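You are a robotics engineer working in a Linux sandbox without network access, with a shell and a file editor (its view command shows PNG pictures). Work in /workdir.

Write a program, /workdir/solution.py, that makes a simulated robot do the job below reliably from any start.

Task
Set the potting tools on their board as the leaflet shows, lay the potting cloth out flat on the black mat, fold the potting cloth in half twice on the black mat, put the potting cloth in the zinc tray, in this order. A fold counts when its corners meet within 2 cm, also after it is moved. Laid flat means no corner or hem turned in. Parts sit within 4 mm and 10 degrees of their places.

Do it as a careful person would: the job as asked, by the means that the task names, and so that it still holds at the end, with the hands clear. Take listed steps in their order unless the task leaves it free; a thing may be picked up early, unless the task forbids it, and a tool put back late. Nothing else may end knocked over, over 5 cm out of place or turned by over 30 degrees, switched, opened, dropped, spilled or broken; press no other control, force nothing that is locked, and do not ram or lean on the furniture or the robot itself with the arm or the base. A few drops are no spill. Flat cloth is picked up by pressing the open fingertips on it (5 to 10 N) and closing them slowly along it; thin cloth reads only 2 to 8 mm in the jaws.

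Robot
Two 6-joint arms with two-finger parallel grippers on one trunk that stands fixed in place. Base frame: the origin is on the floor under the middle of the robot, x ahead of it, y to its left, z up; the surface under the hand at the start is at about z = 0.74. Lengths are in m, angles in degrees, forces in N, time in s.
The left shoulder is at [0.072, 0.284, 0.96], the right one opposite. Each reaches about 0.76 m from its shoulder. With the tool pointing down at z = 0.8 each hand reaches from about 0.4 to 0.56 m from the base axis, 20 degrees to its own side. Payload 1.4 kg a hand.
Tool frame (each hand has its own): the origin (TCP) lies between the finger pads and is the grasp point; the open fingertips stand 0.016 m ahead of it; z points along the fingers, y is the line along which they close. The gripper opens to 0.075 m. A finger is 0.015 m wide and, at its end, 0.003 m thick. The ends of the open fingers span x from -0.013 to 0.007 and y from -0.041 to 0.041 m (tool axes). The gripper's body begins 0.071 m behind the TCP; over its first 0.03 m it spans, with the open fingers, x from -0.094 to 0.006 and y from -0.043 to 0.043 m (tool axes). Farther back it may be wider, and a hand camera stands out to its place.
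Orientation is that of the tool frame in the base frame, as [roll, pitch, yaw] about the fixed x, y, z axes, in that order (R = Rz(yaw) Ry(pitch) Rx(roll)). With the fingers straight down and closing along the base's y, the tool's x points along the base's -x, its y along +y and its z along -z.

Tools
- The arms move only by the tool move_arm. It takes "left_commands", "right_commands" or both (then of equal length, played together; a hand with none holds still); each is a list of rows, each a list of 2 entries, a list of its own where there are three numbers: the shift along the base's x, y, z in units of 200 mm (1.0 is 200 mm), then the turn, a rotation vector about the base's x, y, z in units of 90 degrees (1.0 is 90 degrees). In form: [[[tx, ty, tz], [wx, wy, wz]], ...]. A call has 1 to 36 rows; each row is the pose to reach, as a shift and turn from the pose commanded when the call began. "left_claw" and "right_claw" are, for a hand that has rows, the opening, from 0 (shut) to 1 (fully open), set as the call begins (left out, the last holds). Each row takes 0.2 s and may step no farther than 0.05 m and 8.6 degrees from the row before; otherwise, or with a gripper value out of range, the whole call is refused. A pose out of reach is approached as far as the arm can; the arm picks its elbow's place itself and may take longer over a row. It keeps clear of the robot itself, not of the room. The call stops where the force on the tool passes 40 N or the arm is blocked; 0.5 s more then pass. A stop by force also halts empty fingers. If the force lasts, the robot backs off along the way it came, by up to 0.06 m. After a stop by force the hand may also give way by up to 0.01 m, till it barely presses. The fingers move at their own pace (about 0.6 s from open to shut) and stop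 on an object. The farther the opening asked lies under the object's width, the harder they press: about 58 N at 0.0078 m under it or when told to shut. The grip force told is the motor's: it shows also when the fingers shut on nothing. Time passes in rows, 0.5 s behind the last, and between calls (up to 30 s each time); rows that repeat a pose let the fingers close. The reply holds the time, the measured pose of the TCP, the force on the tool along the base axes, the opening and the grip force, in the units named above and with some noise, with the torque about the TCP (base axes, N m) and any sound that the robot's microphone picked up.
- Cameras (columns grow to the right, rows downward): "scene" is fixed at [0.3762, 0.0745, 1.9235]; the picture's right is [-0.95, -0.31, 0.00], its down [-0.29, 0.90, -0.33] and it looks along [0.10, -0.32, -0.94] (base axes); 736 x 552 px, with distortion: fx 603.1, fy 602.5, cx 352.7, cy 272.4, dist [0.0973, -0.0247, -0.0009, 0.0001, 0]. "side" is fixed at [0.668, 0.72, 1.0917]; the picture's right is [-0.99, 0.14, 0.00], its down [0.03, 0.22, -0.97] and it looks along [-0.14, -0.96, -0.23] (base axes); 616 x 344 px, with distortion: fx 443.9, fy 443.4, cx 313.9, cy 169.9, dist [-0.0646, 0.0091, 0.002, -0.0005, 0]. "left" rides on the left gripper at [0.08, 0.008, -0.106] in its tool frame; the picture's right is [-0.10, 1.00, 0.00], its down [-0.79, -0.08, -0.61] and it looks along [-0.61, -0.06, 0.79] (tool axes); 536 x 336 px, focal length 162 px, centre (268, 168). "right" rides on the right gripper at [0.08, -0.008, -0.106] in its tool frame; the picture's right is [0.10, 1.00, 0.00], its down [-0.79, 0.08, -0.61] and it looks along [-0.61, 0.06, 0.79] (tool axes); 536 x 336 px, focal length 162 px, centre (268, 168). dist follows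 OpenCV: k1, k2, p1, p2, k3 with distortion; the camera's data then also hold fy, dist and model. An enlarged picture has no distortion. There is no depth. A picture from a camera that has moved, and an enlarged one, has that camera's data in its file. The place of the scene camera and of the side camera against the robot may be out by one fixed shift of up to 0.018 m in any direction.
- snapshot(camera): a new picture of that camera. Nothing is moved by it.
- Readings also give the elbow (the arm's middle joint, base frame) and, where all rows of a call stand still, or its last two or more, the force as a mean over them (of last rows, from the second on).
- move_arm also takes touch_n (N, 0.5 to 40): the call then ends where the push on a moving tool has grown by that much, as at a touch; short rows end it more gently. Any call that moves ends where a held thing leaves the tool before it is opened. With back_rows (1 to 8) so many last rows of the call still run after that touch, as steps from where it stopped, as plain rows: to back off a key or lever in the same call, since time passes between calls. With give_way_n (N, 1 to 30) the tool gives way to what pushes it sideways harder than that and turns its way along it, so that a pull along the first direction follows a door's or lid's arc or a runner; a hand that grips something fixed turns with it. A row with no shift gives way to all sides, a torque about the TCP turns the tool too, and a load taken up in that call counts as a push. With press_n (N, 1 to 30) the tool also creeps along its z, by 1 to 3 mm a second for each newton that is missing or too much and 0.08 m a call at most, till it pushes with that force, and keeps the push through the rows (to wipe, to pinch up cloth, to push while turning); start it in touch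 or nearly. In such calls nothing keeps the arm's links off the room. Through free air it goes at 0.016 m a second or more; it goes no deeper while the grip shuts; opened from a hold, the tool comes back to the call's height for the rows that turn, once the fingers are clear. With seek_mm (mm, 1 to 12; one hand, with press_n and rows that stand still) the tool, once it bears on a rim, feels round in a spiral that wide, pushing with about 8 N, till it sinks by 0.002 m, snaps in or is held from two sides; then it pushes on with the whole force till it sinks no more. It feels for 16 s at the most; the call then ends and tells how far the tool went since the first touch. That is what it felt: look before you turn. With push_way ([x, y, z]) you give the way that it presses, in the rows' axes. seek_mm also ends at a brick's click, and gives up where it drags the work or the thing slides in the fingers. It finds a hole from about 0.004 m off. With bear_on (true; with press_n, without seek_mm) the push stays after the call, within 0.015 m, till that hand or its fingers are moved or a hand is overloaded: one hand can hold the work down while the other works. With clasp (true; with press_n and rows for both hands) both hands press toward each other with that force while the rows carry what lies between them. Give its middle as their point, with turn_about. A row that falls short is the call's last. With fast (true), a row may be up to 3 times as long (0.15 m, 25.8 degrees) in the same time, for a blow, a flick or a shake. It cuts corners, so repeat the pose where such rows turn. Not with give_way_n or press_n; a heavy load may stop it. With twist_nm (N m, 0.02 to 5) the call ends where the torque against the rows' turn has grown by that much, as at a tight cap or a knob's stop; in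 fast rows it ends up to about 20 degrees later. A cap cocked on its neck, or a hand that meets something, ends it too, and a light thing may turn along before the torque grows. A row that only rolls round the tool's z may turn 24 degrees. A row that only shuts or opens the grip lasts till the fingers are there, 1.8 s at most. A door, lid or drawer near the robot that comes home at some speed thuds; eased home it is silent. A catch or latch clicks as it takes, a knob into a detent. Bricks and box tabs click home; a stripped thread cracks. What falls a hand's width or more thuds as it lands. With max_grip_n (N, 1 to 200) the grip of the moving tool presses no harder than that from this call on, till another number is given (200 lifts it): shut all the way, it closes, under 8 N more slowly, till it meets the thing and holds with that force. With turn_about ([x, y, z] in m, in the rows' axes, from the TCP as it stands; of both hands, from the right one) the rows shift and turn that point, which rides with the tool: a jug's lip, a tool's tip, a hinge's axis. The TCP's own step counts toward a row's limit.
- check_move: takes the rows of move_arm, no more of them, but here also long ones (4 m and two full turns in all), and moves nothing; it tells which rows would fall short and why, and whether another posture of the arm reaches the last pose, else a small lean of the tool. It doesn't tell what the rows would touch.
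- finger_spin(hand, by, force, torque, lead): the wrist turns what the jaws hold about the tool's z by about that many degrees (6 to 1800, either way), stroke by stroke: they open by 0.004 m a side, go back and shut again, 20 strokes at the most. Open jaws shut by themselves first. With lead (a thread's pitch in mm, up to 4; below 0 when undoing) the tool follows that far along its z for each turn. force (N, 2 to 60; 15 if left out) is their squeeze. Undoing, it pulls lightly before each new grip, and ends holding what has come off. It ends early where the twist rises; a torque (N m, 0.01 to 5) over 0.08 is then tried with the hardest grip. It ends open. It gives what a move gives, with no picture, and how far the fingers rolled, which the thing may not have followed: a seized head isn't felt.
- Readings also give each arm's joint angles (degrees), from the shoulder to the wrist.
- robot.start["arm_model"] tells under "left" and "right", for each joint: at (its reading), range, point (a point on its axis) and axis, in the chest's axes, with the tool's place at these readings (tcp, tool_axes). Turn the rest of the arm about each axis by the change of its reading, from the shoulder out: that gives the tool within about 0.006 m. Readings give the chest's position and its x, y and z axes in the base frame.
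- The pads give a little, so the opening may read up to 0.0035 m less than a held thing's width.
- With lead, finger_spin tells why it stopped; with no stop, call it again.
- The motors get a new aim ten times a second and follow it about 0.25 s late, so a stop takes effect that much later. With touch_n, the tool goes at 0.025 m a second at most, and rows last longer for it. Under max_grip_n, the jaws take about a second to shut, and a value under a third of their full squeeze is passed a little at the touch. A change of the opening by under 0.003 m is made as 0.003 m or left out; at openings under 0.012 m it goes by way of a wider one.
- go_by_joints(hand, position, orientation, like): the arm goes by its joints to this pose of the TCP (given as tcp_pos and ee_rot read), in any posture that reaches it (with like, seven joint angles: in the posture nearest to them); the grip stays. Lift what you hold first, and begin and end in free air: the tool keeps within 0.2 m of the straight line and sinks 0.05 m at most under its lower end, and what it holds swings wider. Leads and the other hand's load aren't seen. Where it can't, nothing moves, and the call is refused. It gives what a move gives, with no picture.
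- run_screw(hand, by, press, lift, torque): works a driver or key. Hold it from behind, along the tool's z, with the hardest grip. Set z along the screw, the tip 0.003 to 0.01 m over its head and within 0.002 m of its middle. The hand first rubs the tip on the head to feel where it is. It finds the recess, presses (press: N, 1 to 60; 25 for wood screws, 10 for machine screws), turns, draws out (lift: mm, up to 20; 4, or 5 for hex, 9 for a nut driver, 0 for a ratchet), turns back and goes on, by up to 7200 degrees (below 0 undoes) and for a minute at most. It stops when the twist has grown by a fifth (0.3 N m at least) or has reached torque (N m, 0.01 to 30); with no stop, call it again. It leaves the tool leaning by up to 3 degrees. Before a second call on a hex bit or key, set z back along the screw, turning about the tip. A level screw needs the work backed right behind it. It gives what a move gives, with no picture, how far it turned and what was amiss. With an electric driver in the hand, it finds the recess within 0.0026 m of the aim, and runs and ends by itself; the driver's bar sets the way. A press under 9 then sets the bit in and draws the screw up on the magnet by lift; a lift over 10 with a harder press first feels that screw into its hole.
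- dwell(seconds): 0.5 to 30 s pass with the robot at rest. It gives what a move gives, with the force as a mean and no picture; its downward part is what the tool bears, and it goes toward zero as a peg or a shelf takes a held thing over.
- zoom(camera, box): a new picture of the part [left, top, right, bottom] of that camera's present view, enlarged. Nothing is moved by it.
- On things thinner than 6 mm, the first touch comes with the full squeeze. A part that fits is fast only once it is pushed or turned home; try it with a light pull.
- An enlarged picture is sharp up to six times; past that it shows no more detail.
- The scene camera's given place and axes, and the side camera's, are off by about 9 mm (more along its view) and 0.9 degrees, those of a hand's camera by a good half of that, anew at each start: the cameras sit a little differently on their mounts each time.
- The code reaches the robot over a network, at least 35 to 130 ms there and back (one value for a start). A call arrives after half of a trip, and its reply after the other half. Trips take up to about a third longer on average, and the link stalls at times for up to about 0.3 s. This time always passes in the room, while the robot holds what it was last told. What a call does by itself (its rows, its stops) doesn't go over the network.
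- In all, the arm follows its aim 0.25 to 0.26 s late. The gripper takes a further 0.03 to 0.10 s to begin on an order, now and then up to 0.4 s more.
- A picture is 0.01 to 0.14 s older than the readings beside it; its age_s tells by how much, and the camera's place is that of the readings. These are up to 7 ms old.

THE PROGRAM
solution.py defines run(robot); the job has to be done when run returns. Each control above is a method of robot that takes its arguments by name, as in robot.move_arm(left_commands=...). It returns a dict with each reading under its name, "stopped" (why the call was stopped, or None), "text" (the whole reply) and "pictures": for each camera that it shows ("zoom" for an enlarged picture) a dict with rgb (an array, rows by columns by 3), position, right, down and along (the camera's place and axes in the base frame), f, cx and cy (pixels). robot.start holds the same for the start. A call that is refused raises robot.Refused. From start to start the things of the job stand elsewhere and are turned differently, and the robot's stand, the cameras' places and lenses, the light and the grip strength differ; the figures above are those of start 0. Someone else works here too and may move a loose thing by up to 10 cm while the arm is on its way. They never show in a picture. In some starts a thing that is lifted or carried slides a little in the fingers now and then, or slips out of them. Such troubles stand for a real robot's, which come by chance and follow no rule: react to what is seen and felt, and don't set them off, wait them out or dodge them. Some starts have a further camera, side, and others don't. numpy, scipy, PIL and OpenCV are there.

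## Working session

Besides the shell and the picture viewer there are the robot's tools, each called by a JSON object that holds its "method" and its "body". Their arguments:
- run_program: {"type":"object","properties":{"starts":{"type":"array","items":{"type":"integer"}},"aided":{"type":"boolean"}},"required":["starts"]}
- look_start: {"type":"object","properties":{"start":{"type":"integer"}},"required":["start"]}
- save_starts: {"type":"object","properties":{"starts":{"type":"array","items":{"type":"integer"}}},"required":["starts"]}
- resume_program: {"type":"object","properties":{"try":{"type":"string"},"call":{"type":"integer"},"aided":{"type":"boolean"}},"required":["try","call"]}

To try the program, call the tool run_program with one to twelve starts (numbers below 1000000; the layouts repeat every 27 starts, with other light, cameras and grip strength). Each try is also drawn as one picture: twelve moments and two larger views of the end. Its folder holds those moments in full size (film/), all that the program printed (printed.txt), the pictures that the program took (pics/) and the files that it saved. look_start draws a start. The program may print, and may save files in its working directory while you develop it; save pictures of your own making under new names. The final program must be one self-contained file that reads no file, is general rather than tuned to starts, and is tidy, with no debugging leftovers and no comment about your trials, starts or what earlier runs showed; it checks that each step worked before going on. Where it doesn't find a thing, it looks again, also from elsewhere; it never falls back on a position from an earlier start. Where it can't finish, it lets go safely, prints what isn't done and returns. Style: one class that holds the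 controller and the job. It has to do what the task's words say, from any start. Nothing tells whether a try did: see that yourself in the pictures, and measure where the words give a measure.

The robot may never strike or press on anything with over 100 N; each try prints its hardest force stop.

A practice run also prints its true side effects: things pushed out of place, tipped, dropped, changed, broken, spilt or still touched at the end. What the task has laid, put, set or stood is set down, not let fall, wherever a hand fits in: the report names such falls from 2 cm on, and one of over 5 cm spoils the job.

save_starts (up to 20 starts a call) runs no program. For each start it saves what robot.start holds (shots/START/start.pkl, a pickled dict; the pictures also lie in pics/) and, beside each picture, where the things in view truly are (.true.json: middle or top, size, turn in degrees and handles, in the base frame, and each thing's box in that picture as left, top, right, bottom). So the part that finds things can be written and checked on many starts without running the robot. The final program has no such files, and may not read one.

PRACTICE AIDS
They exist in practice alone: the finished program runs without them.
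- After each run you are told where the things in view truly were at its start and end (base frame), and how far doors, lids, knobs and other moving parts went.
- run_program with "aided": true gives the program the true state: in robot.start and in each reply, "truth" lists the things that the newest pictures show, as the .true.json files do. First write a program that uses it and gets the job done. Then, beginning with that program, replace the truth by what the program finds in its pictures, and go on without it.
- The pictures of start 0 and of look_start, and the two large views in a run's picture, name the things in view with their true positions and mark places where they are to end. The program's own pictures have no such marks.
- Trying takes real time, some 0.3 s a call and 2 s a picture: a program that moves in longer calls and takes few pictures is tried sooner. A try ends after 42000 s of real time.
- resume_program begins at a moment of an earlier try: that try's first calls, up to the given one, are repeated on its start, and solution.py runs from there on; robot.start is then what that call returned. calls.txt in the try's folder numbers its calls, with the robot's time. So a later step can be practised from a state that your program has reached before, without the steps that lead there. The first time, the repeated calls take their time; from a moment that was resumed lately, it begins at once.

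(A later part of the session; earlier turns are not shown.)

```bash
cd /workdir && python seq.py runs/055_start* | cut -c1-200 | head -60; cat exp/devhead.py exp/p3.py; cat mk.sh
```

```text
055_start17  [begin 116]|.19(0.0,0.0)s18|.22(0.8,0.0)|.30(1.0,0.0)s31|.44(0.8,1.0)s47|.50(1.0,0.6)s33|.82(1.0,1.0)s36~73~60~77~57~53~57~45~48~57~46~46~54|.87(1.0,1.0)s36|.76(1.0,1.0)s36~69~31~27~36~18
055_start18  [begin 82]|.17(0.0,1.0)s26|.39(1.0,1.0)|.29(1.0,0.0)s28|.49(1.0,1.0)s35|.79(1.0,1.0)s36|.78(1.0,1.0)s34|.72(1.0,1.0)s35|.80(1.0,1.0)s35|.79(1.0,1.0)s34|.50(0.8)|.36(1.0,0.9)s26|.36(1.0,1.
055_start21  [begin 91]|.18(0.0,0.7)s34|.47(1.0,1.0)s18|.70(1.0,1.0)s18|.71(1.0,1.0)s34|.62(1.0,1.0)s35~61~45~35~45~34~29~41~23~22~40~28~22~37|.94(1.0,1.0)s35~69~39~44~46~48~42~45|.91(1.0,1.0)s35|.76(
055_start24  [begin 110]|.15(0.5,0.0)s18|.39(1.0,1.0)s34|.76(1.0,1.0)s35~72~45~47~38~37~36~37~45~38~35~36|.92(1.0,1.0)s35|.80(1.0,1.0)s36|.69(1.0,1.0)s35|.76(1.0,1.0)s34|.76(1.0,1.0)s36|.75(1.0)|.47(1


import pickle, time, glob, os
from PIL import Image
np.set_printoptions(precision=3, suppress=True, linewidth=200)
LOG = open('dev.txt', 'w')
def log(*a):
    print(*a, file=LOG); LOG.flush()
def slim(cam):
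    return {k: v for k, v in vars(cam).items() if k not in ('image', 'tones', 'maps')}
def things(r):
    return {t['name']: t for t in r['truth']}
class Counted:
    def __init__(s, robot):
        s._cap = [3200]; s._r = robot; s.start = robot.start; s.Refused = robot.Refused; s.n = 0; s.real = {}; s.truth = {t['name']: t for t in robot.start.get('truth', [])}
    def __getattr__(s, k):
        f = getattr(s._r, k)
        def g(**a):
            s.n += 1
            t0 = time.time(); r = f(**a); key = k + ('P' if 'press_n' in a else ''); s.real[key] = s.real.get(key, 0) + time.time() - t0
            if r.get('clock',0)>getattr(s,'_cap',[1e9])[0]: s._cap[0]+=60;raise TimeoutError
            if r.get('truth'): s.truth.update({t['name']: t for t in r['truth']})
            if r.get('stopped'): log('   [stop]', s.n, r['stopped'][:70])
            if 'short' in r.get('text',''): i=r['text'].index('short');log('   [short]',s.n,r['text'][max(0,i-80):i+120].replace('\n',' '))
            return r
        return g
def ck_key(r): return 'ck_%.1f_%.3f_%.3f' % (r['clock'], r['left_tcp_pos'][0], r['right_tcp_pos'][1])
def checkpoint(j, name=''):
    j.reading = j.robot.dwell(seconds=0.5)
    d = {k: v for k, v in vars(j).items() if k not in ('robot', 'reading', 'sightings')}
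    d['_n'] = j.robot.n; d['_pos'] = (j.reading['clock'], j.reading['left_tcp_pos'], j.reading['right_tcp_pos'])
    pickle.dump(d, open('ck_%d.pkl' % j.robot.n, 'wb')); log('CHECKPOINT', name, 'call', j.robot.n, 'clock', j.reading['clock'])
def restore(robot):
    r = robot.start; best = None
    for f in sorted(glob.glob('/workdir/runs/*/ck_*.pkl'))[::-1][:400]:
        d = pickle.load(open(f, 'rb')); c, l, rr = d['_pos']
        e = abs(c - r['clock']) * .01 + norm(np.subtract(l, r['left_tcp_pos'])) + norm(np.subtract(rr, r['right_tcp_pos']))
        if best is None or e < best[0]: best = (e, d, f)
        if e < 3e-4: break
    log('restored', best[2], best[0])
    j = PottingJob.__new__(PottingJob); vars(j).update(best[1]); j.robot = Counted(robot); j.robot.n = j._n; j.reading = r
    j.aim_lost=dict.fromkeys(HANDS,True);vars(j).setdefault('rolls',{});vars(j).setdefault('handled',set())
    if j.band['left'].ndim==1: j.band={h:np.tile(FRICTION_BAND,(2,1)) for h in HANDS}
    return j
def ortho_view(cam, T, half, res):
    xs = np.arange(-half, half, res) + res / 2
    X, Y = np.meshgrid(xs, xs[::-1]); return sample(cam.rgb, project(cam, apply(T, np.stack([X, Y, 0 * X], -1))))
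def box_round(cam, P, margin=8):
    u = project(cam, P); lo = u.min(0) - margin; hi = u.max(0) + margin; h, w = cam.rgb.shape[:2]
    return [max(0, lo[0]), max(0, lo[1]), min(w, hi[0]), min(h, hi[1])]
FRAMES = []
def frame(im, label=''):
    im = np.ascontiguousarray(im); cv2.putText(im, str(label), (4, 16), 0, .55, (255, 255, 0), 1)
    Image.fromarray(im).save('f_%03d.png' % len(FRAMES)); FRAMES.append(label)
def run(robot):
    j=PottingJob(Counted(robot));j.keep=0;j.robot._cap[0]=1000
    guarded(body,j);times(j)
def body(j):
    j.take_bearings();j.clear_board();j.clear_tray();checkpoint(j,'begin');times(j)
    closed=j.fold_once()
    if closed is None: return
    j.robot._cap[0]=j.reading['clock']+450
    creases=j.fold_again(closed)
    if creases is not None: log('STOWED',j.stow_cloth(creases))
#!/bin/bash
cd /workdir; cat src/[a-y]_*.py exp/devhead.py $(for n in "$@"; do echo exp/$n.py; done) > solution.py
```

```bash
cd /workdir && cat exp/plib.py; cat src/h_plan.py; sed -n 200,215p src/p_cloth.py
```

```text
import traceback
VIEWS=[]
def tcloth(j): return j.robot.truth.get('potting cloth') if hasattr(j.robot,'truth') else None
def keepv(j,v,tag,**more):
    k='%03d_%s'%(len(VIEWS),tag);VIEWS.append(k)
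    pickle.dump(dict(origin=v.origin,tones=v.tones.astype(np.float16),unk=np.packbits(v.unk),rgb=cv2.imencode('.png',v.rgb)[1],truth=tcloth(j),mat=j.mat,tmat=getattr(j.robot,'truth',{}).get('black mat'),scene=j.scene_pose,**more),open('v_%s.pkl'%k,'wb'));return k
def tshort(j):
    t=tcloth(j)
    if not t: return ''
    C=np.array(t['own_corners']);return 'open %.2f tshort %s z %s'%(t['lies_open'],np.round(376-np.linalg.norm(C-np.roll(C,1,0),axis=1)*1e3).astype(int).tolist(),np.round(C[:,2]*1e3-742).astype(int).tolist())
def dev_smooth(j,v,s,astray):
    log('SMOOTH',keepv(j,v,'smooth'),'share %.3f flaw %.0f astray %.0f'%(v.share,s.flaw*1e3,astray*1e3),*[np.round(x*1e3).astype(int).tolist() for x in (s.missing,s.notches,s.short,s.slack[:2])],tshort(j),'t %.0f'%j.reading['clock'])
def dev_round(j,v,g):
    log('ROUND',keepv(j,v,'round',marks=[x.point for x in (g or {}).values()]),'share %.2f'%v.share,g and {h:'%.1f'%x.hem for h,x in g.items()},tshort(j),'t %.0f n %d'%(j.reading['clock'],j.robot.n))
def dev_near(j,near,view,point): keepv(j,near,'near',point=point)
def dev_hang(j): pass
def dev_laid(j):
    j.robot.snapshot(camera='left');log('   laid',pairs(j))
def pairs(j):
    t=tcloth(j)
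    if not t: return ''
    C=np.array(t['own_corners']);return {'%d%d'%(a,b):np.round((C[b]-C[a])*1e3).astype(int).tolist() for a,b in itertools.combinations(range(4),2) if norm(C[a]-C[b])<.12}
def dev_place(j,p): j.flat_truth=true_corners(j).copy();log('   fold: grip %d mid %s way %d %s'%(np.degrees(heading(p.grip.u)),p.middle,np.degrees(heading(p.way)),np.round(p.parts,1)),'tilt',[round(np.degrees(np.arcsin(abs(p.plans[h][-1][2,1])))) for h in HANDS])
def dev_ridge(j,view,place,shifts):
    ref=keepv(j,view,'ref');C0=np.array(j.flat_truth);g=place.grip
    for h in HANDS:
        p=g.middle+SIDE[h]*g.reach*g.u;v=j.look_at_cloth(h,p,.2)
        if v: keepv(j,v,'lift',hand=h,T=j.where(h),ref=ref,point=p,way=place.way,shift=shifts[h],u=g.u)
    log('   hems moved',np.round((true_corners(j)-C0)[:,:2]@place.way*1e3))
def folded_view(j,tag,near=None):
    j.park();j.track_furniture(j.picture('scene'));v=j.look_at_cloth('scene',near);w=j.look_at_cloth('scene',v.middle,.24 if v.share>.35 else .16)
    log('FOLD',keepv(j,w,tag),'share %.3f'%w.share,pairs(j),'top',(tcloth(j) or {}).get('top_z'),'t %.0f n %d'%(j.reading['clock'],j.robot.n));return w
def offset(j): return j.mat[:2,3]-np.array(j.robot.truth['black mat']['top'][:2]) if 'black mat' in j.robot.truth else np.zeros(2)
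def tpose(j,n):
    t=j.robot.truth.get(n);return t and (np.round(np.array(t['centre'][:2])*1e3).tolist(),t['yaw'])
def guarded(f,*a):
    try: return f(*a)
    except Exception: log('CRASH',traceback.format_exc()[-900:])
def dev_strip(j,v,s,flaw,here,best): log('STRIP',keepv(j,v,'strip'),'share %.3f flaw %.0f'%(v.share,flaw*1e3),*[np.round(x*1e3).astype(int).tolist() for x in (s.sides,s.ragged,s.skew)],'facing %d here %.1f/%.1f best %.1f/%.1f swing %d by %s'%(np.degrees(heading(s.facing)),here.cost,here.grip,best.cost,best.grip,np.degrees(best.swing),best.middle-s.middle),pairs(j))
def dev_tray(j,v,m): log('TRAYED',keepv(j,v,'tray'),'share %.3f margin %.0f'%(v.share,m*1e3),pairs(j),'t %.0f n %d'%(j.reading['clock'],j.robot.n))
def dev_packet(j,v,P,swing): log('PACKET',keepv(j,v,'packet'),'share %.3f'%v.share,np.round(P.sides*1e3).astype(int).tolist(),'swing %d'%np.degrees(swing),pairs(j))
def tray_name(j): return 'zinc tray' if 'zinc tray' in j.robot.truth else 'kit tray'
def dev_stage(j,name,arg=None):
    j.stage=(name,arg)
    if name=='items':
        log('ITEMS',[dev_seat(j,it)[5:] for it in KIT],'intr %.3f %.3f'%(j.intrusion(j.board,BOARD_HALF),j.intrusion(j.tray,TRAY_HALF)),j.strayed('board'),j.strayed('tray'))
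    if name in('fold1','fold2'):
        v=folded_view(j,name);sidepic(j,name,np.r_[v.middle,MAT_Z],.13)
    checkpoint(j,name);times(j)
def dev_done(j):
    j.picture('scene');log('END',[dev_seat(j,it)[5:] for it in KIT],j.strayed('board'),j.strayed('tray'),pairs(j));times(j)
def dev_pinch(j,h,T):
    if tcloth(j): log('   corner dist',np.round(np.linalg.norm(true_corners(j)[:,:2]+offset(j)-apply(T,FINGERTIP)[:2],axis=1)*1e3).astype(int).tolist())
def dev_fetched(j,g):
    v=j.look_at_cloth()
    if v: log('   fetched',keepv(j,v,'round',marks=[x.point for x in g.values()]))

    # ------------------------------------------------------------ keeping clear

    def solids(self, skip=()):
        found = {"platform": [solid(pose(p=PLATFORM[0]), PLATFORM[1])]}
        found["table"] = [solid(pose(p=[0, 0, TABLE_Z - 0.1]), (3, 3, 0.1))]
        found.update(self.furniture(), **self.item_solids(), heap=self.heap)
        return [s for name, parts in found.items() if name not in skip for s in parts]

    def furniture(self):
        F = self.table_frame()
        rim = [solid(self.tray @ pose(p=[*(TRAY_HALF * side), 0]), (*np.where(side, 0.002, TRAY_HALF), TRAY_RIM))
               for side in ((1, 0), (-1, 0), (0, 1), (0, -1))]
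        return {"board": [solid(shifted(self.board, -UP * 0.02), (*BOARD_HALF, 0.02))], "tray": rim,
                "leaflet": [solid(F @ pose(turn([0, 0.55, 0]), [0.38, 0.335, 0.1]), (0.06, 0.25, 0.17))],
                "wall": [solid(F @ pose(p=[0.97, 0, 0]), (0.5, 3, 3))]}

    def item_solids(self):
        return {item.name: [solid(self.poses[item.name] @ s.T, s.half, s.radius) for s in item.solids] for item in KIT if item.name in self.poses}

    def clearance(self, hand, T, q, gap, skip=(), load=None):
        """Least distance of an arm, at true tool poses T with angles q, from the things round it and the other arm."""
        balls = hand_balls(gap) if load is None else np.vstack([hand_balls(gap), load])
        centres, solids = placed(T, balls[:, :3]), self.solids(skip)
        links, link_radii = arm_balls(hand, q)
        least = np.minimum(least_distance(solids, centres, balls[:, 3]), least_distance(solids, links, link_radii))
        if OTHER[hand] not in skip:
            other = OTHER[hand]
            theirs = hand_balls(self.gap(other))[::3]
            others, other_radii = arm_balls(other, self.motor_angles(other))
            others = np.vstack([others, apply(self.where(other), theirs[:, :3]), SHOULDER[other], SHOULDER[other] - 0.06 * UP])
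            other_radii = np.r_[other_radii, theirs[:, 3] + 0.01, 0.06, 0.06]
            mine, radii = np.concatenate([centres[:, ::3], links], 1), np.r_[balls[::3, 3] + 0.01, link_radii]
            for centre, radius in zip(others, other_radii):
                least = np.minimum(least, (np.linalg.norm(mine - centre, axis=2) - radii).min(1) - radius)
        foot = solid(pose(p=SHOULDER[hand] - 0.05 * UP), (0, 0, 0.1), 0.055)
        return np.minimum(least, least_distance([foot], centres, balls[:, 3]))

    def pose_quality(self, hand, T, gap, skip=(), load=None):
        """Joint slack and clearance for true tool poses; poses out of reach get no clearance."""
        q, slack = self.angles_for(hand, T)
        room, ok = np.full(len(T), -1.0), slack > 0.02
        if ok.any():
            room[ok] = self.clearance(hand, T[ok], q[ok], gap, skip, load)
        return slack, room

    def way_to(self, hand, goal, gap=0.0, load=None, skip=()):
        """Joint path to these motor angles, by way of a raised posture where the direct way is not clear."""
        start, width = self.motor_angles(hand), max(gap, self.gap(hand))

        def room(route):
            q = np.concatenate([np.linspace(a, b, int(np.abs(b - a).max() / 0.04) + 2) for a, b in zip(route, route[1:])])
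            T = np.array([true_pose(hand, self.errors[hand], x, 0.0) for x in q])
            clear = self.clearance(hand, T, q, width, skip, load)
            from_start, to_goal = (np.linalg.norm(T[:, :3, 3] - T[i, :3, 3], axis=1) for i in (0, -1))
            wanted = np.minimum(0.03, np.minimum(clear[0] - 0.004 + 0.1 * from_start, clear[-1] - 0.004 + 0.1 * to_goal))
            return (clear - wanted).min()

        def raised(q, by):
            return np.clip(q - by * np.array([0, 1.0, 0.2, -0.8, 0, 0]), JOINT_LOW + 0.05, JOINT_HIGH - 0.05)

        def folded(q):
            return np.r_[q[0], PARKED[1:4] - [0.25, 0, 0.25], PARKED[4], q[5]]

        routes = [[start, goal]] + [[start, raised((start + goal) / 2, by), goal] for by in (0.2, 0.45)]
        routes += [[start, raised(start, by), raised(goal, by), goal] for by in (0.2, 0.45)]
        routes += [[start, raised(start, 0.25), folded(start), folded(goal), raised(goal, 0.25), goal]]
        route = next((r for r in routes if room(r) >= 0), None) or max(routes, key=room)
        return [q for a, b in zip(route, route[1:]) for q in self.swing(hand, b, a)]

    def travel(self, hand, T, gap=None, load=None, skip=(), **options):
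        """Takes an arm clear of everything to a tool pose, setting its opening on the way."""
        path = self.way_to(hand, self.angles_for(hand, T)[0], gap or 0.0, load, skip)
        return self.play({hand: path}, None if gap is None else {hand: gap}, free=True, **options)

    def park(self, hands=HANDS):
        """Folds arms out to their sides, clear of the table and of the scene camera's view."""
        hands = [h for h in hands if np.abs(self.motor_angles(h) - PARKED).max() > 0.1]
        if hands:
            self.play({h: self.way_to(h, PARKED) if self.mat is not None else self.swing(h, PARKED) for h in hands}, free=True)

    def arms_apart(self, poses, gap=0.01):
        """Least distance between the two arms at these tool poses (n x 4 x 4 for each)."""
        balls, sets = hand_balls(gap)[::2], []
        for h in HANDS:
            links, radii = arm_balls(h, self.angles_for(h, poses[h])[0])
            sets.append(np.concatenate([placed(poses[h], balls[:, :3]), links], 1))
        radii, (a, b) = np.r_[balls[:, 3] + 0.004, radii], sets
        squares = (a ** 2).sum(2)[:, :, None] + (b ** 2).sum(2)[:, None] - 2 * a @ b.transpose(0, 2, 1)
        return (np.sqrt(np.maximum(squares, 0)) - radii[:, None] - radii).min((1, 2))

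    def tip(self, hand):
        return apply(self.where(hand), FINGERTIP)

    def plan_carry(self, hand, points, start, wishes, hinge=None, others=None):
        """Tool poses, near the wished axes, that lead the fingertips from a start pose through points; and their cost.

        A hinge is the tool axis that lies along a held crease; others are the other hand's poses at the same times."""
        last, body = self.angles_for(hand, start)[0][None], hand_balls(0.01)
        body, turns = body[body[:, 2] < -0.005], NEAR_TURNS if hinge is None else hinge_turns(hinge)
        totals, layers = np.zeros(1), []
        for i, (p, wish) in enumerate(zip(points, wishes)):
            if hinge is None:
                T = tip_poses(np.concatenate([wish @ turns, turn([0, 0, heading(p - SHOULDER[hand])]) @ STANCES]), p)
                cost = 0.7 * (2 - T[:, :3, 1] @ wish[:, 1] - T[:, :3, 2] @ wish[:, 2])
            else:
                T = tip_poses(wish @ turns, p)
                cost = 6 * (1 - T[:, :3, :3] @ hinge @ (wish @ hinge)) + (6 if i == len(points) - 1 else 2.5 if i > len(points) - 7 else 0.5) * (1 - T[:, :3, 2] @ wish[:, 2])
            q, slack = self.angles_for(hand, T)
            cost += 3 * np.maximum(0.2 - slack, 0)
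            best = np.argsort(cost + 100 * (slack < 0.04))[:min(250, (slack >= 0.04).sum())]
            if not len(best):
                return None, math.inf
            T, q = T[best], q[best]
            room = self.clearance(hand, T, q, 0.01, skip=("table", OTHER[hand]))
            room = np.minimum(room, (placed(T, body[:, :3])[..., 2] - body[:, 3]).min(1) - MAT_Z + 0.018)
            cost = cost[best] + 60 * np.maximum(0.028 - room, 0) + 50 * (room < 0.008)
            if others is not None:
                cost += crowding(self.arms_apart({hand: T, OTHER[hand]: others[i][None]})) / 2
            steps = totals + 3 * (((q[:, None] - last) * [1, 1, 1, 1, 1, 0.6]) ** 2).sum(2)
            layers.append((T, steps.argmin(1)))
            totals, last = steps.min(1) + cost, q
        k, poses = totals.argmin(), []
        for T, back in layers[::-1]:
            poses.insert(0, T[k])
            k = back[k]
        return poses, float(totals.min())

    def follow(self, plans, step=0.03, **options):
        """Leads one or both hands through their poses in step with each other."""
        last, paths = {h: self.where(h) for h in plans}, {h: [] for h in plans}
        for goals in zip(*plans.values()):
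            goals = dict(zip(plans, goals))
            count = max(len(self.line(h, goals[h], step, last[h])) for h in plans)
            for h in plans:
                between = [blend(last[h], goals[h], (i + 1) / count) for i in range(count)]
                tips = np.linspace(apply(last[h], FINGERTIP), apply(goals[h], FINGERTIP), count + 1)[1:]
                paths[h] += list(self.angles_for(h, tip_poses(np.array(between)[:, :3, :3], tips))[0])
            last = goals
        return self.play(paths, **{"free": True, **options})

    def plan_routes(self, starts, routes, axes=None, creased=False):
        """Plans the fingertips' polylines from start poses; axes are the wished tool axes at their corners."""
        plans, costs, tasks = {}, {}, {}
        points, at = waypoints([[apply(starts[h], FINGERTIP), *routes[h]] for h in routes], 0.06)
        for h, p in zip(routes, points):
            marks = [pose(R) for R in [starts[h][:3, :3], *(axes[h] if axes else [starts[h][:3, :3]] * len(routes[h]))]]
            wishes = [blend(marks[math.ceil(s) - 1], marks[math.ceil(s)], s - math.ceil(s) + 1)[:3, :3] for s in at]
            tasks[h] = (h, p, starts[h], wishes, unit(np.cross(starts[h][:3, 1], UP)) @ starts[h][:3, :3] if creased else None)
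            plans[h], costs[h] = self.plan_carry(*tasks[h])
            if costs[h] >= 50:
                return plans, costs[h]
        if len(plans) == 2 and crowding(self.arms_apart({h: np.array(plans[h]) for h in HANDS})).any():
            for h in (*HANDS, HANDS[0]):
                plans[h], costs[h] = self.plan_carry(*tasks[h], plans[OTHER[h]])
        return plans, sum(costs.values())

    def carry(self, routes, axes=None, step=0.03, **options):
        """Leads the fingertips of one or both hands along polylines; returns False if there is no clear way."""
        plans, cost = self.plan_routes({h: self.where(h) for h in routes}, routes, axes)
        if cost < 50:
            self.follow(plans, step, **options)
        return cost < 50

    def passable(self, plans):
        """Whether the robot itself finds the hands' way through these poses clear of its body and of its other arm."""
        rows = {}
        for h, poses in plans.items():
            origin = tool_pose(h, self.aim[h])
            goals = [tool_pose(h, q) for q in self.angles_for(h, np.array(poses))[0]]
            rows[h + "_commands"] = [(pose_change(origin, T) / ROW_UNITS[:, None]).tolist() for T in goals[:36]]
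        try:
            return shortfall(self.robot.check_move(**rows)) < 0.004
        except self.robot.Refused:
            return True
                self.follow(plans, 0.03, free=False)
                return option
        return None

    # ------------------------------------------------------------ spreading the cloth

    def reach_for(self, hand, spots):
        """How hard it is for a hand to pinch each spot, and where: one that is too far off has to be stroked nearer first."""
        count, ground = len(spots.hem), self.ground_costs()
        efforts = [self.pinch_options(hand, spots.points[k], heading(spots.along[k]), PINCH_GAP)[1].min() for k in np.arange(1, count + 1, 3) % count]
        efforts, handy = np.repeat(efforts, 3)[:count], ground.origin + 0.01 * np.argwhere((ground.room > 0.05) & (ground.cost < 2))
        handy = np.vstack([handy[np.linalg.norm(handy - SHOULDER[hand][:2], axis=1) < EASY_REACH], SHOULDER[hand][:2]])
        excess, nearest = cKDTree(handy).query(spots.points)
        away = np.min([np.linalg.norm(spots.points - SHOULDER[h][:2], axis=1) for h in HANDS], 0)
        fetched = (efforts >= 50) & (excess > 0.01) & (excess < 0.16) & (away < 0.67)
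        return np.where(fetched, 3 + 40 * excess, efforts), np.where(fetched[:, None], handy[nearest], spots.points)
```

```bash
cd /workdir && head -60 runs/055_start24/dev.txt | cut -c1-220; sed -n '150,215p' runs/055_start24/calls.txt | cut -c1-110
```

```text
survey 0.83
calib 2.4
   board share 0.94 [0.1 0. ]
   seek squeeze bottle 0.62 True err [-1 -1  1] 179 tilt 0
   seek air blower 0.71 True err [-1 -2  1] 179 tilt 0
   seek twine spool 0.89 True err [-2 -1  1] 179 tilt 0
   seek powder tub 0.86 True err [-1 -1  1] 179 tilt 0
   seek purple dibber 0.74 True err [1 0 0] -1 tilt 0
   seek blue brush 0.87 True err [-1 -2  0] -0 tilt 0
   seek yellow rake 0.75 True err [-1 -1  0] 0 tilt 0
   seek red spade 0.78 True err [-1 -1  0] -0 tilt 0
   seek white fork 0.70 True err [-4 -4  0] -1 tilt 0
   shove left [11. 14.  0.] cost 0.3 lean 22 share 0.94 321
   haul left [18. 24.  0.] miss 2.3 [ 0.   0.3 -0.2 -1.3  1.9  0.1] [-3.0, -2.4, 1.4]
   board share 0.94 [ 7.9 13.7]
   tray moved [-2.5  2.5]
CHECKPOINT begin call 62 clock 110.2
real {'go_by_joints': 1, 'move_arm': 54, 'snapshot': 12, 'zoom': 1, 'dwell': 1} cpu 7
   board share 0.94 [ 0. -0.]
   tray moved [ 2.5 -2.5]
   pair score 1.31 worth 1.0 0.4 hold 0.1 len 0.151 dir 132 cost 1.3 fetch [0, 0]
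ROUND 000_round share 0.15 {'left': '0.5', 'right': '0.0'} open 0.16 tshort [336, 263, 244, 151] z [7, 1, 1, 39] t 110 n 64
   moved left scene [ 1. -1.] hem 0.4 worth 0.9 cost 0.7
   corner dist [66, 73, 195, 52]
   pinch left lean 20 0.0048 [[1, -1, 8], [-1, -2, 6], [4, -3, 7]]
   moved right scene [1. 1.] hem 0.0 worth 0.5 cost 0.7
   corner dist [194, 82, 45, 156]
   pinch right lean 32 0.0019 [[0, 3, 6], [0, 3, 1], [-2, 10, 1]]
   stretch 0.162 -> 0.222 0.188 0.0045 0.0019
   flip 0.009 -1
   lay way -180 cost 0.18 12.5 drag 0.07 len 0.39 [array([0.231, 0.152]), array([ 0.231, -0.015])]
   board share 0.94 [ 0.1 -0.1]
   tray moved [-2.5  2.5]
   pair score 3.94 worth 1.8 1.9 hold 0.2 len 0.218 dir 68 cost 0.0 fetch [0, 0]
ROUND 001_round share 0.39 {'left': '1.0', 'right': '1.0'} open 0.40 tshort [327, 171, 91, 60] z [1, 1, -1, 4] t 171 n 98
   moved left scene [ 0. -2.] hem 1.0 worth 1.8 cost 0.0
   corner dist [187, 22, 274, 185]
   pinch left lean 0 0.0026 [[-1, 1, 4], [-2, 1, 3], [6, -3, 3]]
   moved right scene [ 2. -3.] hem 1.0 worth 1.9 cost 0.5
   corner dist [316, 212, 57, 281]
   [stop] 122 stopped in row 3 (right hand): the held thing left the tool; the comma
   pinch right lean 8 0.0 [[-3, -2, 4], [-2, -3, 3], [2, 0, 1]]
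   moved right scene [-39.   1.] hem 0.0 worth -0.2 cost 10.7
   corner dist [307, 224, 61, 267]
   pinch right lean 24 0.0029 [[-3, -1, 4], [-2, -2, 3], [-7, 3, 3]]
   stretch 0.210 -> 0.390 0.349 0.0026 0.0029
   flip 0.054 1
   lay way 0 cost 0.10 8.0 drag 0.035 len 0.32 [array([0.578, 0.311]), array([ 0.579, -0.013])]
   board share 0.94 [-0.1  0. ]
   pair score 5.22 worth 1.0 2.0 hold 2.2 len 0.323 dir 77 cost 1.0 fetch [0, 0]
ROUND 002_round share 0.76 {'left': '1.0', 'right': '1.0'} open 0.76 tshort [8, 224, 22, 12] z [1, 1, 4, 1] t 260 n 150
   moved left scene [ 2. -4.] hem 1.0 worth 1.0 cost 0.8
   corner dist [39, 129, 424, 340]
   pinch left lean 4 0.0026 [[-4, 0, 3], [-4, 0, 2], [-4, -1, 2]]
   moved right scene [1. 0.] hem 1.0 worth 2.0 cost 0.0
   corner dist [318, 356, 313, 53]
   pinch right lean 0 0.0026 [[-2, -1, 4], [-3, -1, 2], [-1, -2, 2]]
   stretch 0.299 -> 0.389 0.357 0.0026 0.0026
   flip -0.095 -1
   lay way 170 cost 0.12 8.6 drag 0.07 len 0.32 [array([0.287, 0.333]), array([0.228, 0.001])]
150 259.8 s zoom
151 260.6 s zoom
152 264.1 s move_arm
153 265.9 s move_arm
154 266.9 s move_arm
155 267.9 s move_arm
156 269.5 s move_arm
157 270.5 s move_arm
158 271.5 s move_arm
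159 274.9 s move_arm
160 275.7 s move_arm
161 276.7 s go_by_joints
162 277.9 s move_arm
163 278.7 s move_arm
164 278.7 s zoom
165 283.6 s move_arm
166 285.3 s move_arm
167 286.9 s move_arm
168 288.3 s move_arm
169 289.3 s move_arm
170 290.3 s move_arm
171 293.9 s move_arm
172 295.2 s move_arm
173 296.0 s go_by_joints
174 297.4 s move_arm
175 301.6 s move_arm
176 302.6 s move_arm
177 303.6 s move_arm
178 304.8 s move_arm
179 313.0 s move_arm
180 315.0 s move_arm
181 316.4 s move_arm
182 320.9 s move_arm
183 323.0 s move_arm
184 323.1 s snapshot
185 323.4 s zoom
186 329.4 s move_arm
187 330.8 s move_arm
188 332.0 s move_arm
189 333.0 s move_arm
190 334.0 s move_arm
191 336.6 s move_arm
192 337.4 s go_by_joints
193 338.6 s move_arm
194 345.6 s move_arm
195 345.7 s snapshot
196 345.9 s zoom
197 350.8 s move_arm
198 352.4 s move_arm
199 353.8 s move_arm
200 354.8 s move_arm
201 355.8 s move_arm
202 357.1 s move_arm
203 358.1 s move_arm
204 359.1 s move_arm
205 361.3 s move_arm
206 362.1 s go_by_joints
207 363.3 s move_arm
208 367.8 s move_arm
209 369.3 s move_arm
210 369.4 s snapshot
211 369.6 s zoom
212 374.2 s move_arm
213 376.0 s move_arm
214 377.4 s move_arm
215 378.4 s move_arm
```

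```bash
cd /workdir && cat src/g_arms.py | sed -n 1,150p; cat exp/clib.py
```

```text
class PottingJob:
    """Drives the two arms through the whole job."""

    def __init__(self, robot):
        self.robot = robot
        self.reading = robot.start
        self.errors = {h: np.zeros(len(ERROR_SPREAD)) for h in HANDS}
        self.band = {h: np.tile(FRICTION_BAND, (2, 1)) for h in HANDS}
        self.aim = {h: self.motor_angles(h) for h in HANDS}
        self.sense = {h: np.zeros(6) for h in HANDS}
        self.aim_lost = dict.fromkeys(HANDS, True)
        self.gains = {name: colour_gain(p["rgb"]) for name, p in robot.start["pictures"].items()}
        self.scene, self.scene_pose = camera_of(robot.start["pictures"]["scene"]), None
        self.mat = self.board = self.tray = None
        self.poses, self.rolls, self.handled, self.seated, self.decoys = {}, {}, set(), set(), []
        self.ground, self.heap, self.homes = None, [], {}

    # ------------------------------------------------------------ moving

    def motor_angles(self, hand):
        return solve_arm(hand, read_pose(self.reading, hand))[0]

    def where(self, hand):
        return true_pose(hand, self.errors[hand], self.motor_angles(hand), self.sense[hand])

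    def gap(self, hand):
        return self.reading[hand + "_finger_gap"]

    def angles_for(self, hand, T):
        """Motor angles that put the tool at these true poses, backlash aside, and their slack."""
        q, slack = solve_arm(hand, pose(p=-self.errors[hand][16:19]) @ T)
        q = q - joint_errors(self.errors[hand], q, 0.0)
        return q, np.minimum(slack + 0.07 * (slack > 0), np.minimum(q - JOINT_LOW, JOINT_HIGH - q).min(-1))

    def aims_along(self, hand, path):
        """Motor aims that lead each joint along a path through its friction band and backlash."""
        anchor, sense = self.motor_angles(hand), self.sense[hand].copy()
        play = self.errors[hand][6:12]
        lag = self.aim[hand] - anchor
        anchor = anchor + play * sense
        aims, senses = [], []
        for q in path:
            moving = np.abs(q - anchor) > 0.0015
            way = np.sign(q - anchor)
            band = np.where(way > 0, *self.band[hand]) * friction_load(q)
            stuck = np.clip(lag * way, band, 1.6 * band) if len(path) == 1 else band
            lag, sense, anchor = np.where(moving, way * stuck, lag), np.where(moving, way, sense), np.where(moving, q, anchor)
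            aims.append(np.clip(anchor - play * sense + lag, JOINT_LOW, JOINT_HIGH))
            senses.append(sense)
        return aims, senses

    def regain_aim(self, hand):
        """Aims the motors where they stand: a stop or a pressing move leaves their aim unknown."""
        self.aim[hand], self.aim_lost[hand] = self.motor_angles(hand), False
        try:
            self.reading = self.robot.go_by_joints(hand=hand, position=self.reading[hand + "_tcp_pos"], like=self.reading[hand + "_joint angles"],
                                                   orientation=self.reading[hand + "_ee_rot"])
        except self.robot.Refused:
            self.aim_lost[hand] = True

    def next_rows(self, goals, stretch):
        """Takes as many motor aims off the list as make one call; gives the rows and the last aims."""
        last = {h: self.aim[h] for h in goals[0]}
        origins = {h: tool_pose(h, q) for h, q in last.items()}
        rows, before = {h: [] for h in last}, {h: np.zeros((2, 3)) for h in last}
        for _ in range(36):
            for parts in itertools.count(1):
                aims = {h: q + (goals[0][h] - q) / parts for h, q in last.items()}
                row = {h: pose_change(origins[h], tool_pose(h, q)) for h, q in aims.items()}
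                if all((np.linalg.norm(row[h] - before[h], axis=1) <= stretch * ROW_LIMITS).all() for h in last):
                    break
            last, before = aims, row
            for h in last:
                rows[h].append((row[h] / ROW_UNITS[:, None]).tolist())
            if parts == 1:
                goals.pop(0)
            if not goals or max(norm(r[1]) for r in row.values()) > 2.4:
                break
        return rows, last

    def play(self, paths, claws=None, still=1, free=False, **options):
        """Runs joint paths of one or both hands together; returns why it was stopped, or None."""
        for h in paths:
            if self.aim_lost[h] and "press_n" not in options:
                self.regain_aim(h)
        plans = {h: self.aims_along(h, p) for h, p in paths.items()}
        goals = [{h: plans[h][0][min(i, len(p) - 1)] for h, p in paths.items()} for i in range(max(map(len, paths.values())) + still)]
        start, stopped = {h: self.motor_angles(h) for h in paths}, None
        while goals and not stopped:
            rows, aims = self.next_rows(goals, 3 if options.get("fast") else 1)
            call = {h + "_commands": r for h, r in rows.items()}
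            call.update({h + "_claw": float(np.clip(gap / FULL_GAP, 0, 1)) for h, gap in (claws or {}).items()})
            self.reading, claws = self.robot.move_arm(**call, **options), None
            self.aim.update(aims)
            stopped = self.reading["stopped"] or ("blocked" if shortfall(self.reading) > 0.03 else None)
        for h in paths:
            q, sense = self.motor_angles(h), plans[h][1][-1]
            self.aim_lost[h] = bool(stopped or "press_n" in options or self.aim_lost[h])
            moved = np.abs(q - start[h]) > 0.003
            self.sense[h] = np.where(moved, np.sign(q - start[h]) if stopped else sense, self.sense[h])
            if free and still and not self.aim_lost[h]:
                self.learn_friction(h, [start[h], *paths[h]], sense)
        return stopped

    def learn_friction(self, hand, path, sense):
        """Follows how far each joint trails its aim, up and down, after it has moved slowly through free air."""
        q = self.motor_angles(hand)
        slow = ((q - path[0]) * sense > 0.006) & (np.abs(path[-1] - path[-2]) < 0.06)
        seen = np.clip((self.aim[hand] - q) * sense / friction_load(q), 0.2 * FRICTION_BAND, 2.2 * FRICTION_BAND)
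        self.band[hand] += 0.25 * np.array([slow & (sense > 0), slow & (sense < 0)]) * (seen - self.band[hand])

    def line(self, hand, goal, step=0.04, start=None):
        """Joint path of a straight move, one entry for each 0.2 s."""
        start = self.where(hand) if start is None else start
        count = math.ceil(max(norm(goal[:3, 3] - start[:3, 3]) / step, norm(turn_of(inverse(start) @ goal)) / 0.13, 1e-9))
        return list(self.angles_for(hand, np.array([blend(start, goal, (i + 1) / count) for i in range(count)]))[0])

    def swing(self, hand, goal, start=None):
        """Joint path with all joints turning evenly to these motor angles."""
        start = self.motor_angles(hand) if start is None else start
        poses = [tool_pose(hand, start + (goal - start) * s) for s in np.linspace(0, 1, 9)]
        steps = [inverse(A) @ B for A, B in zip(poses, poses[1:])]
        count = math.ceil(8 * max(max(norm(S[:3, 3]) / 0.045, norm(turn_of(S)) / 0.136) for S in steps) + 1e-9)
        return [start + (goal - start) * (i + 1) / count for i in range(count)]

    def settle(self, hand, goal, within=0.0012, tries=4):
        """Nudges the tool until it rests at a pose, its height less strictly."""
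        for _ in range(tries):
            shift, twist = pose_change(self.where(hand), goal)
            if (norm(shift * [1, 1, 0.4]) < within and norm(twist) < 0.02) or self.play({hand: [self.angles_for(hand, goal)[0]]}):
                break

    # ------------------------------------------------------------ looking

    def picture(self, name, box=None):
        """A developed picture with the camera at its best known pose and the robot blanked out."""
        if box is None:
            cam = camera_of(self.robot.snapshot(camera=name)["pictures"][name])
            if self.gains.get(name) is None:
                self.gains[name] = colour_gain(cam.rgb)
        else:
            cam = camera_of(self.robot.zoom(camera=name, box=[int(round(b)) for b in box])["pictures"]["zoom"])
        if name in HANDS:
            cam.angles, cam.sense = solve_arm(name, cam.T @ inverse(MOUNT[name]))[0], self.sense[name].copy()
            cam.T = true_pose(name, self.errors[name], cam.angles, cam.sense) @ true_mount(name, self.errors[name])
        elif self.scene_pose is not None:
            cam.T = self.scene_pose
        gain = self.gains[name]
def draw_view(v,truth=None):
    im=np.ascontiguousarray(v.rgb[::-1]);H=im.shape[0]
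    def px(p): q=(np.asarray(p)[:2]-v.origin)/PLAN_STEP;return int(q[0]),int(H-1-q[1])
    for c in v.corners:
        col=(0,255,0) if c.own>.5 else (255,128,0) if c.own>.1 else (0,128,255)
        for s in c.sides: cv2.line(im,px(c.tip),px(c.tip+.02*s),col,1)
    if truth is not None:
        for k,p in enumerate(truth): cv2.putText(im,str(k),px(p),0,.5,(0,255,255))
    for p in getattr(v,'marks',[]): cv2.circle(im,px(p),3,(255,0,255),-1)
    return im[60:-60,60:-60]
def true_corners(j): return np.array(j.robot.truth['potting cloth']['own_corners'])
def top(j,label=''):
    if not hasattr(j,'backdrop'): j.backdrop=None
    v=j.look_at_cloth();t=j.robot.truth['potting cloth'];C=true_corners(j)
    frame(draw_view(v,C),'%s %.2f %.2f'%(label,t['lies_open'],v.share))
    log(label,'corners',np.round(C*1e3).astype(int).tolist(),t['lies_open'],t['top_z'],'t %.0f'%j.reading['clock'],'n',j.robot.n)
    return v,C
def side(j,label='',name='side',box=None):
    frame(j.picture(name,box).rgb,label)
    log(label,'corners',np.round(true_corners(j)*1e3).astype(int).tolist(),'tips',j.tip('left'),j.tip('right'),j.gap('left'),j.gap('right'))
def side_zoom(j,label,p,half=.08):
    c=camera_of(j.robot.snapshot(camera='side')['pictures']['side']);side(j,label,'side',box_round(c,box_corners(p,half),0))
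def hem_pinch(j,h,tip,u,n,gap=.035,inset=.006,end=.009):
    for k in range(3):
        p=tip+u*(gap/2+end)+n*(inset+.003*k)
        T,c=j.pinch_pose(h,p,heading(u),gap,.1);ok=j.pinch(h,T,gap)
        log(h,'pinch cost %.1f'%c,'lean',round(np.degrees(np.arccos(-T[2,2]))),ok,j.gap(h),(j.pressed-apply(T,FINGERTIP))*1e3,(j.shut-apply(T,FINGERTIP))*1e3,(j.tip(h)-j.shut)*1e3)
        frame(j.picture(h,[188,90,348,190]).rgb,'lift')
        if ok: return True
        j.work_jaws([h],gap)
def dev_hang(j):
    j.robot.snapshot(camera='left');log('   hang',np.round(true_corners(j)*1e3).astype(int).tolist(),j.tip('left'),j.tip('right'))
def dev_end(j): pass
def tray_things(j):
    T=j.robot.truth;d={}
    for n,t in T.items():
        if 'size' in t and any(k in n for k in ('bottle','blower','tub','spool')): d[n]=[solid(pose(p=t['centre']),(0,0,t['size'][2]/2),t['size'][0]/2)]
        elif 'mini' in n: d[n]=[solid(flat_pose(*t['centre'],math.radians(t['yaw'])),np.array(t['size'])/2)]
    return d
def keep_view(j,v,k):
    pickle.dump(dict(origin=v.origin,tones=v.tones.astype(np.float16),unk=v.unk,rgb=v.rgb,truth=j.robot.truth['potting cloth']),open('v_%s.pkl'%k,'wb'))
def times(j): log('real',{k:round(v) for k,v in j.robot.real.items()},'cpu %.0f'%time.process_time())
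def near_view(j,p,label,half=.07):
    v=j.look_at_cloth('scene',np.asarray(p)[:2],half);frame(cv2.resize(v.rgb[::-1],None,fx=2,fy=2),label);return v
def nearest_hand(j,p,along,gap):
    o={h:j.pinch_pose(h,p[:2],along,gap) for h in HANDS};h=min(o,key=lambda h:o[h][1]+norm(p[:2]-SHOULDER[h][:2]));return h,o[h][0],o[h][1]
def misfit(j):
    C=true_corners(j);d={(a,b):round(norm(C[a]-C[b])*1e3) for a,b in itertools.combinations(range(4),2)};return {k:v for k,v in d.items() if v<90}
def sidepic(j,label,p,half=.2):
    if 'side' in j.gains:
        c=camera_of(j.robot.snapshot(camera='side')['pictures']['side']);frame(cv2.resize(j.picture('side',box_round(c,box_corners(p,half),0)).rgb,None,fx=.8,fy=.8),label)
def crease_fold(j,pts,along,L,ends,way,gap=.035,drag=.04,swing=0):
    axes={}
    for h,p in pts.items():
        T,c=j.pinch_pose(h,p,along,gap,.05);log(h,'cost',c);j.travel(h,shifted(T,.06*UP),gap,still=0)
        ok=j.pinch(h,T,gap);axes[h]=T[:3,:3]
        if not ok: return
    j.carry({h:[np.r_[p,MAT_Z+L+.035]] for h,p in pts.items()},free=False)
    mid=np.r_[np.mean(list(pts.values()),0),MAT_Z+L/2];sidepic(j,'hang',mid);dev_hang(j)
    R=turn([0,0,swing])
    log('lay',j.carry({h:j.lay_route(ends[h],way,L,drag) for h in pts},{h:[R@axes[h]]*5 for h in pts},free=False));sidepic(j,'laid',mid);dev_hang(j)
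    j.let_go(list(pts),gap);j.park();v,C=top(j,'fold');log(misfit(j));sidepic(j,'free',mid)
    return v,C
```

```bash
cd /workdir && cat >> exp/plib.py <<'EOF'
def restore_from(robot,f):
    d=pickle.load(open(f,'rb'));j=PottingJob.__new__(PottingJob);vars(j).update(d);j.robot=Counted(robot);j.reading=robot.start;j.aim_lost=dict.fromkeys(HANDS,True);return j
def landing_pics(j,label):
    ims=[]
    for h in HANDS:
        c=j.zoom_on(h,j.tip(h)+np.array([[x,y,z] for x in(-.05,.05) for y in(-.05,.05) for z in(-.03,.01)]));ims.append(cv2.resize(c.rgb,(round(220*c.rgb.shape[1]/c.rgb.shape[0]),220),interpolation=cv2.INTER_AREA))
    m=(j.tip('left')+j.tip('right'))/2
    for name in('scene','side'):
        if name in j.gains:
            c=camera_of(j.robot.snapshot(camera=name)['pictures'][name]) if name=='side' else j.scene
            r=j.picture(name,box_round(c,np.vstack([box_corners(j.tip(h),.04) for h in HANDS]),0)).rgb;s=min(220/r.shape[0],330/r.shape[1]);r=cv2.resize(r,None,fx=s,fy=s,interpolation=cv2.INTER_AREA)
            ims.append(np.pad(r,((0,220-r.shape[0]),(0,0),(0,0))))
    im=np.hstack(ims)[:,:1300];frame(np.pad(im,((0,0),(0,1300-im.shape[1]),(0,0))),label)
def landing_log(j,label,way):
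    j.robot.snapshot(camera='left');C=true_corners(j);o=[]
    for h in HANDS:
        p=j.tip(h);d=C+np.r_[offset(j),0]-p;k=np.linalg.norm(d,axis=1).argmin();o.append('tip x %.0f z %.0f corner ahead %.0f z %.0f'%(p[:2]@way*1e3,(p[2]-MAT_Z)*1e3,d[k,:2]@way*1e3,C[k,2]*1e3-742))
    log('   ',label,' | '.join(o))
EOF
cat > exp/r1.py <<'EOF'
def run(robot):
    j=restore_from(robot,'/workdir/runs/055_start24/ck_62.pkl');guarded(body,j);times(j)
def body(j):
    j.picture('scene')
    def route(end,way,length,drag,ground=MAT_Z):
        steps=[(-length-drag-.015,length+.035),(-length-drag,length-.02),(-length+.02,length-.04),(-.06,.06),(-.02,.04)]
        return [np.r_[end+s*way,ground+z] for s,z in steps]
    j.lay_route=route;way=direction(np.radians(170))
    held={h:NS(pose=pose(hand_axes(heading(way)+s*math.pi/2,0)),inward=heading(-way)) for h in HANDS for s in [max((1,-1),key=lambda s:hand_axes(heading(way)+s*math.pi/2,0)[:,1]@j.where(h)[:3,1])]}
    log(j.lay_down([NS(cost=0,way=way,side=-1,ends={'left':np.array([.31,.333]),'right':np.array([.251,.001])})],.32,held))
    w=np.r_[way,0];P={h:j.where(h) for h in HANDS};T0={h:j.tip(h)*[1,1,0]+MAT_Z*UP for h in HANDS}
    log({h:np.round([P[h][:3,1]@w,P[h][:3,2]@w,P[h][2,2]],2) for h in HANDS})
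    def go(pts,step=.012,**o): j.follow({h:[tip_poses(P[h][None,:3,:3],T0[h]+x*w+z*UP)[0] for x,z in pts] for h in HANDS},step,free=False,**o)
    landing_log(j,'high',way);landing_pics(j,'high');x=0
    for back in(.004,.012,.022):
        go([(x-back,.008)]);landing_log(j,'back %g'%back,way);landing_pics(j,'back %g'%back)
        x+=.004;go([(x-.03,.07),(x,.04)],.02)
    go([(x-.014,.008)]);landing_log(j,'last',way)
    j.follow({h:[shifted(j.where(h),-.007*UP)] for h in HANDS},.006,free=False)
    j.play({h:[j.motor_angles(h)+3*give(h,j.motor_angles(h))[0]] for h in HANDS});j.work_jaws(HANDS,0,2,**j.push(HANDS,3));landing_log(j,'pressed',way);landing_pics(j,'pressed')
    for h in HANDS:j.aim[h]=j.motor_angles(h)
    j.play({h:list(j.angles_for(h,np.array([shifted(j.where(h),s*w) for s in np.arange(.01,.061,.01)]))[0]) for h in HANDS},dict.fromkeys(HANDS,.045),**j.push(HANDS,3))
    landing_log(j,'drawn',way);landing_pics(j,'drawn')
    j.follow({h:[shifted(j.where(h),.06*UP)] for h in HANDS},.02);v=j.cloth_in_sight();dev_smooth(j,v,squareness(v),0)
EOF
./mk.sh clib ilib plib r1; sed -n 150,200p src/g_arms.py | grep -n "def zoom_on" -A14; grep -n "def hand_axes" -A6 src/*.py; grep -n "def tip_poses" -A6 src/*.py
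```

```text
10:    def zoom_on(self, name, points):
11-        """An enlarged picture that holds these points."""
12-        pixels, size = self.pixels_of(name, np.reshape(points, (-1, 3)))
13-        return self.picture(name, [*np.clip(pixels.min(0), 0, size - 30), *np.clip(pixels.max(0), 30, size)])
14-
15-    def lookouts(self):
16-        """Takes each hand in turn to places high over the table and yields it there, for a look from elsewhere."""
17-        for hand in HANDS:
18-            for q in self.calibration_poses(hand, 3):
19-                self.play({hand: self.way_to(hand, q)}, still=3, free=True)
20-                yield hand
21-            self.park()
22-
23-    def robot_mask(self, cam, name):
24-        mask = np.zeros(cam.rgb.shape[:2], np.uint8)
src/a_geom.py:90:def hand_axes(yaw, lean=0.0, toward=None):
src/a_geom.py-91-    """Tool axes with the fingers down and the gripper's back facing yaw, then leaning their tips toward a heading."""
src/a_geom.py-92-    R = turn([0, 0, yaw]) @ np.diag([-1.0, 1.0, -1.0])
src/a_geom.py-93-    toward = yaw if toward is None else toward
src/a_geom.py-94-    return turn(lean * np.array([math.sin(toward), -math.cos(toward), 0.0])) @ R
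src/a_geom.py-95-
src/a_geom.py-96-
src/d_space.py:76:def tip_poses(R, points):
src/d_space.py-77-    """Tool poses with these axes that put the fingertips at the points."""
src/d_space.py-78-    T = np.tile(np.eye(4), (len(R), 1, 1))
src/d_space.py-79-    T[:, :3, :3], T[:, :3, 3] = R, points - R @ FINGERTIP
src/d_space.py-80-    return T
src/d_space.py-81-
src/d_space.py-82-
```

{"method": "resume_program", "body": {"try": "055_start24", "call": 178, "aided": true}}

```text
start 24: the program ran to its end; ended at 349 s after 60 calls; force stops 0; side effects: none; picture: runs/056_start24/film.png
truly, at the start (base frame, m): tool board middle [0.358, 0.545, 0.751], turned -22.0 degrees; red mini spade middle [0.493, -0.239, 0.753], turned -174.0 degrees; yellow mini rake middle [0.51, -0.4, 0.754], turned -174.0 degrees; blue mini brush middle [0.49, -0.185, 0.753], turned -174.0 degrees; purple mini dibber middle [0.505, -0.347, 0.753], turned -174.0 degrees; white mini fork middle [0.498, -0.293, 0.753], turned -174.0 degrees; squeeze bottle middle [0.365, -0.269, 0.807], turned 96.0 degrees; air blower middle [0.358, -0.195, 0.8], turned 96.0 degrees; sealed powder tub middle [0.372, -0.343, 0.767], turned 96.0 degrees; twine spool middle [0.38, -0.416, 0.769], turned 96.0 degrees; potting cloth middle [0.471, 0.133, 0.773], its own corners [[0.371, 0.185, 0.749], [0.467, 0.125, 0.743], [0.583, 0.063, 0.743], [0.389, 0.17, 0.781]], 16% lying open; black mat top [0.386, 0.15, 0.742], turned -90.0 degrees; kit tray top [0.453, -0.297, 0.744], turned 96.0 degrees; zinc tray middle [0.453, -0.297, 0.748], turned 96.0 degrees
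truly, at the end (base frame, m): tool board middle [0.366, 0.559, 0.751], turned -23.0 degrees; red mini spade middle [0.493, -0.239, 0.753], turned -174.0 degrees; yellow mini rake middle [0.51, -0.4, 0.754], turned -174.0 degrees; blue mini brush middle [0.49, -0.185, 0.753], turned -174.0 degrees; purple mini dibber middle [0.505, -0.347, 0.753], turned -174.0 degrees; white mini fork middle [0.498, -0.293, 0.753], turned -174.0 degrees; squeeze bottle middle [0.365, -0.269, 0.807], turned 96.0 degrees; air blower middle [0.358, -0.195, 0.8], turned 96.0 degrees; sealed powder tub middle [0.372, -0.343, 0.767], turned 96.0 degrees; twine spool middle [0.38, -0.416, 0.769], turned 96.0 degrees; potting cloth middle [0.382, 0.14, 0.745], its own corners [[0.269, 0.344, 0.743], [0.579, 0.305, 0.743], [0.538, -0.07, 0.743], [0.234, -0.024, 0.743]], 87% lying open; black mat top [0.386, 0.15, 0.742], turned -90.0 degrees; kit tray top [0.453, -0.297, 0.744], turned 96.0 degrees
```

```bash
cd /workdir; cat runs/056_start24/dev.txt | cut -c1-220; python -c "
from PIL import Image;import glob,numpy as np
Image.fromarray(np.vstack([np.array(Image.open(f)) for f in sorted(glob.glob('runs/056_start24/f_*.png'))])).save('tmp/m.png')"
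```

```text
   lay way 170 cost 0.00 9.5 drag 0.07 len 0.32 [array([0.31 , 0.333]), array([0.251, 0.001])]
namespace(cost=0, way=array([-0.985,  0.174]), side=-1, ends={'left': array([0.31 , 0.333]), 'right': array([0.251, 0.001])})
{'left': array([ 0.92,  0.4 , -0.91]), 'right': array([ 0.99,  0.11, -0.96])}
    high tip x -263 z 39 corner ahead 13 z 26 | tip x -267 z 37 corner ahead -3 z 1
    back 0.004 tip x -270 z 9 corner ahead 15 z 1 | tip x -269 z 9 corner ahead -3 z 1
    back 0.012 tip x -274 z 8 corner ahead 15 z 1 | tip x -274 z 9 corner ahead -2 z 1
    back 0.022 tip x -281 z 7 corner ahead 15 z 2 | tip x -283 z 9 corner ahead 13 z 1
    last tip x -268 z 8 corner ahead 15 z 1 | tip x -270 z 9 corner ahead -2 z 1
    pressed tip x -268 z 6 corner ahead 15 z 1 | tip x -270 z 7 corner ahead -2 z 1
    drawn tip x -208 z 14 corner ahead 7 z 1 | tip x -215 z 10 corner ahead -20 z 1
   board share 0.94 [-0.  -0.1]
   tray moved [ 2.5 -2.5]
SMOOTH 000_smooth share 0.873 flaw 62 astray 0 [9, 2, 2, 2] [3, 0, 1, 3] [39, -4, 62, 5] [30, 40] open 0.87 tshort [6, 64, -1, 69] z [1, 1, 1, 1] t 348
real {'snapshot': 10, 'go_by_joints': 8, 'move_arm': 71, 'zoom': 15, 'move_armP': 8} cpu 3
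```

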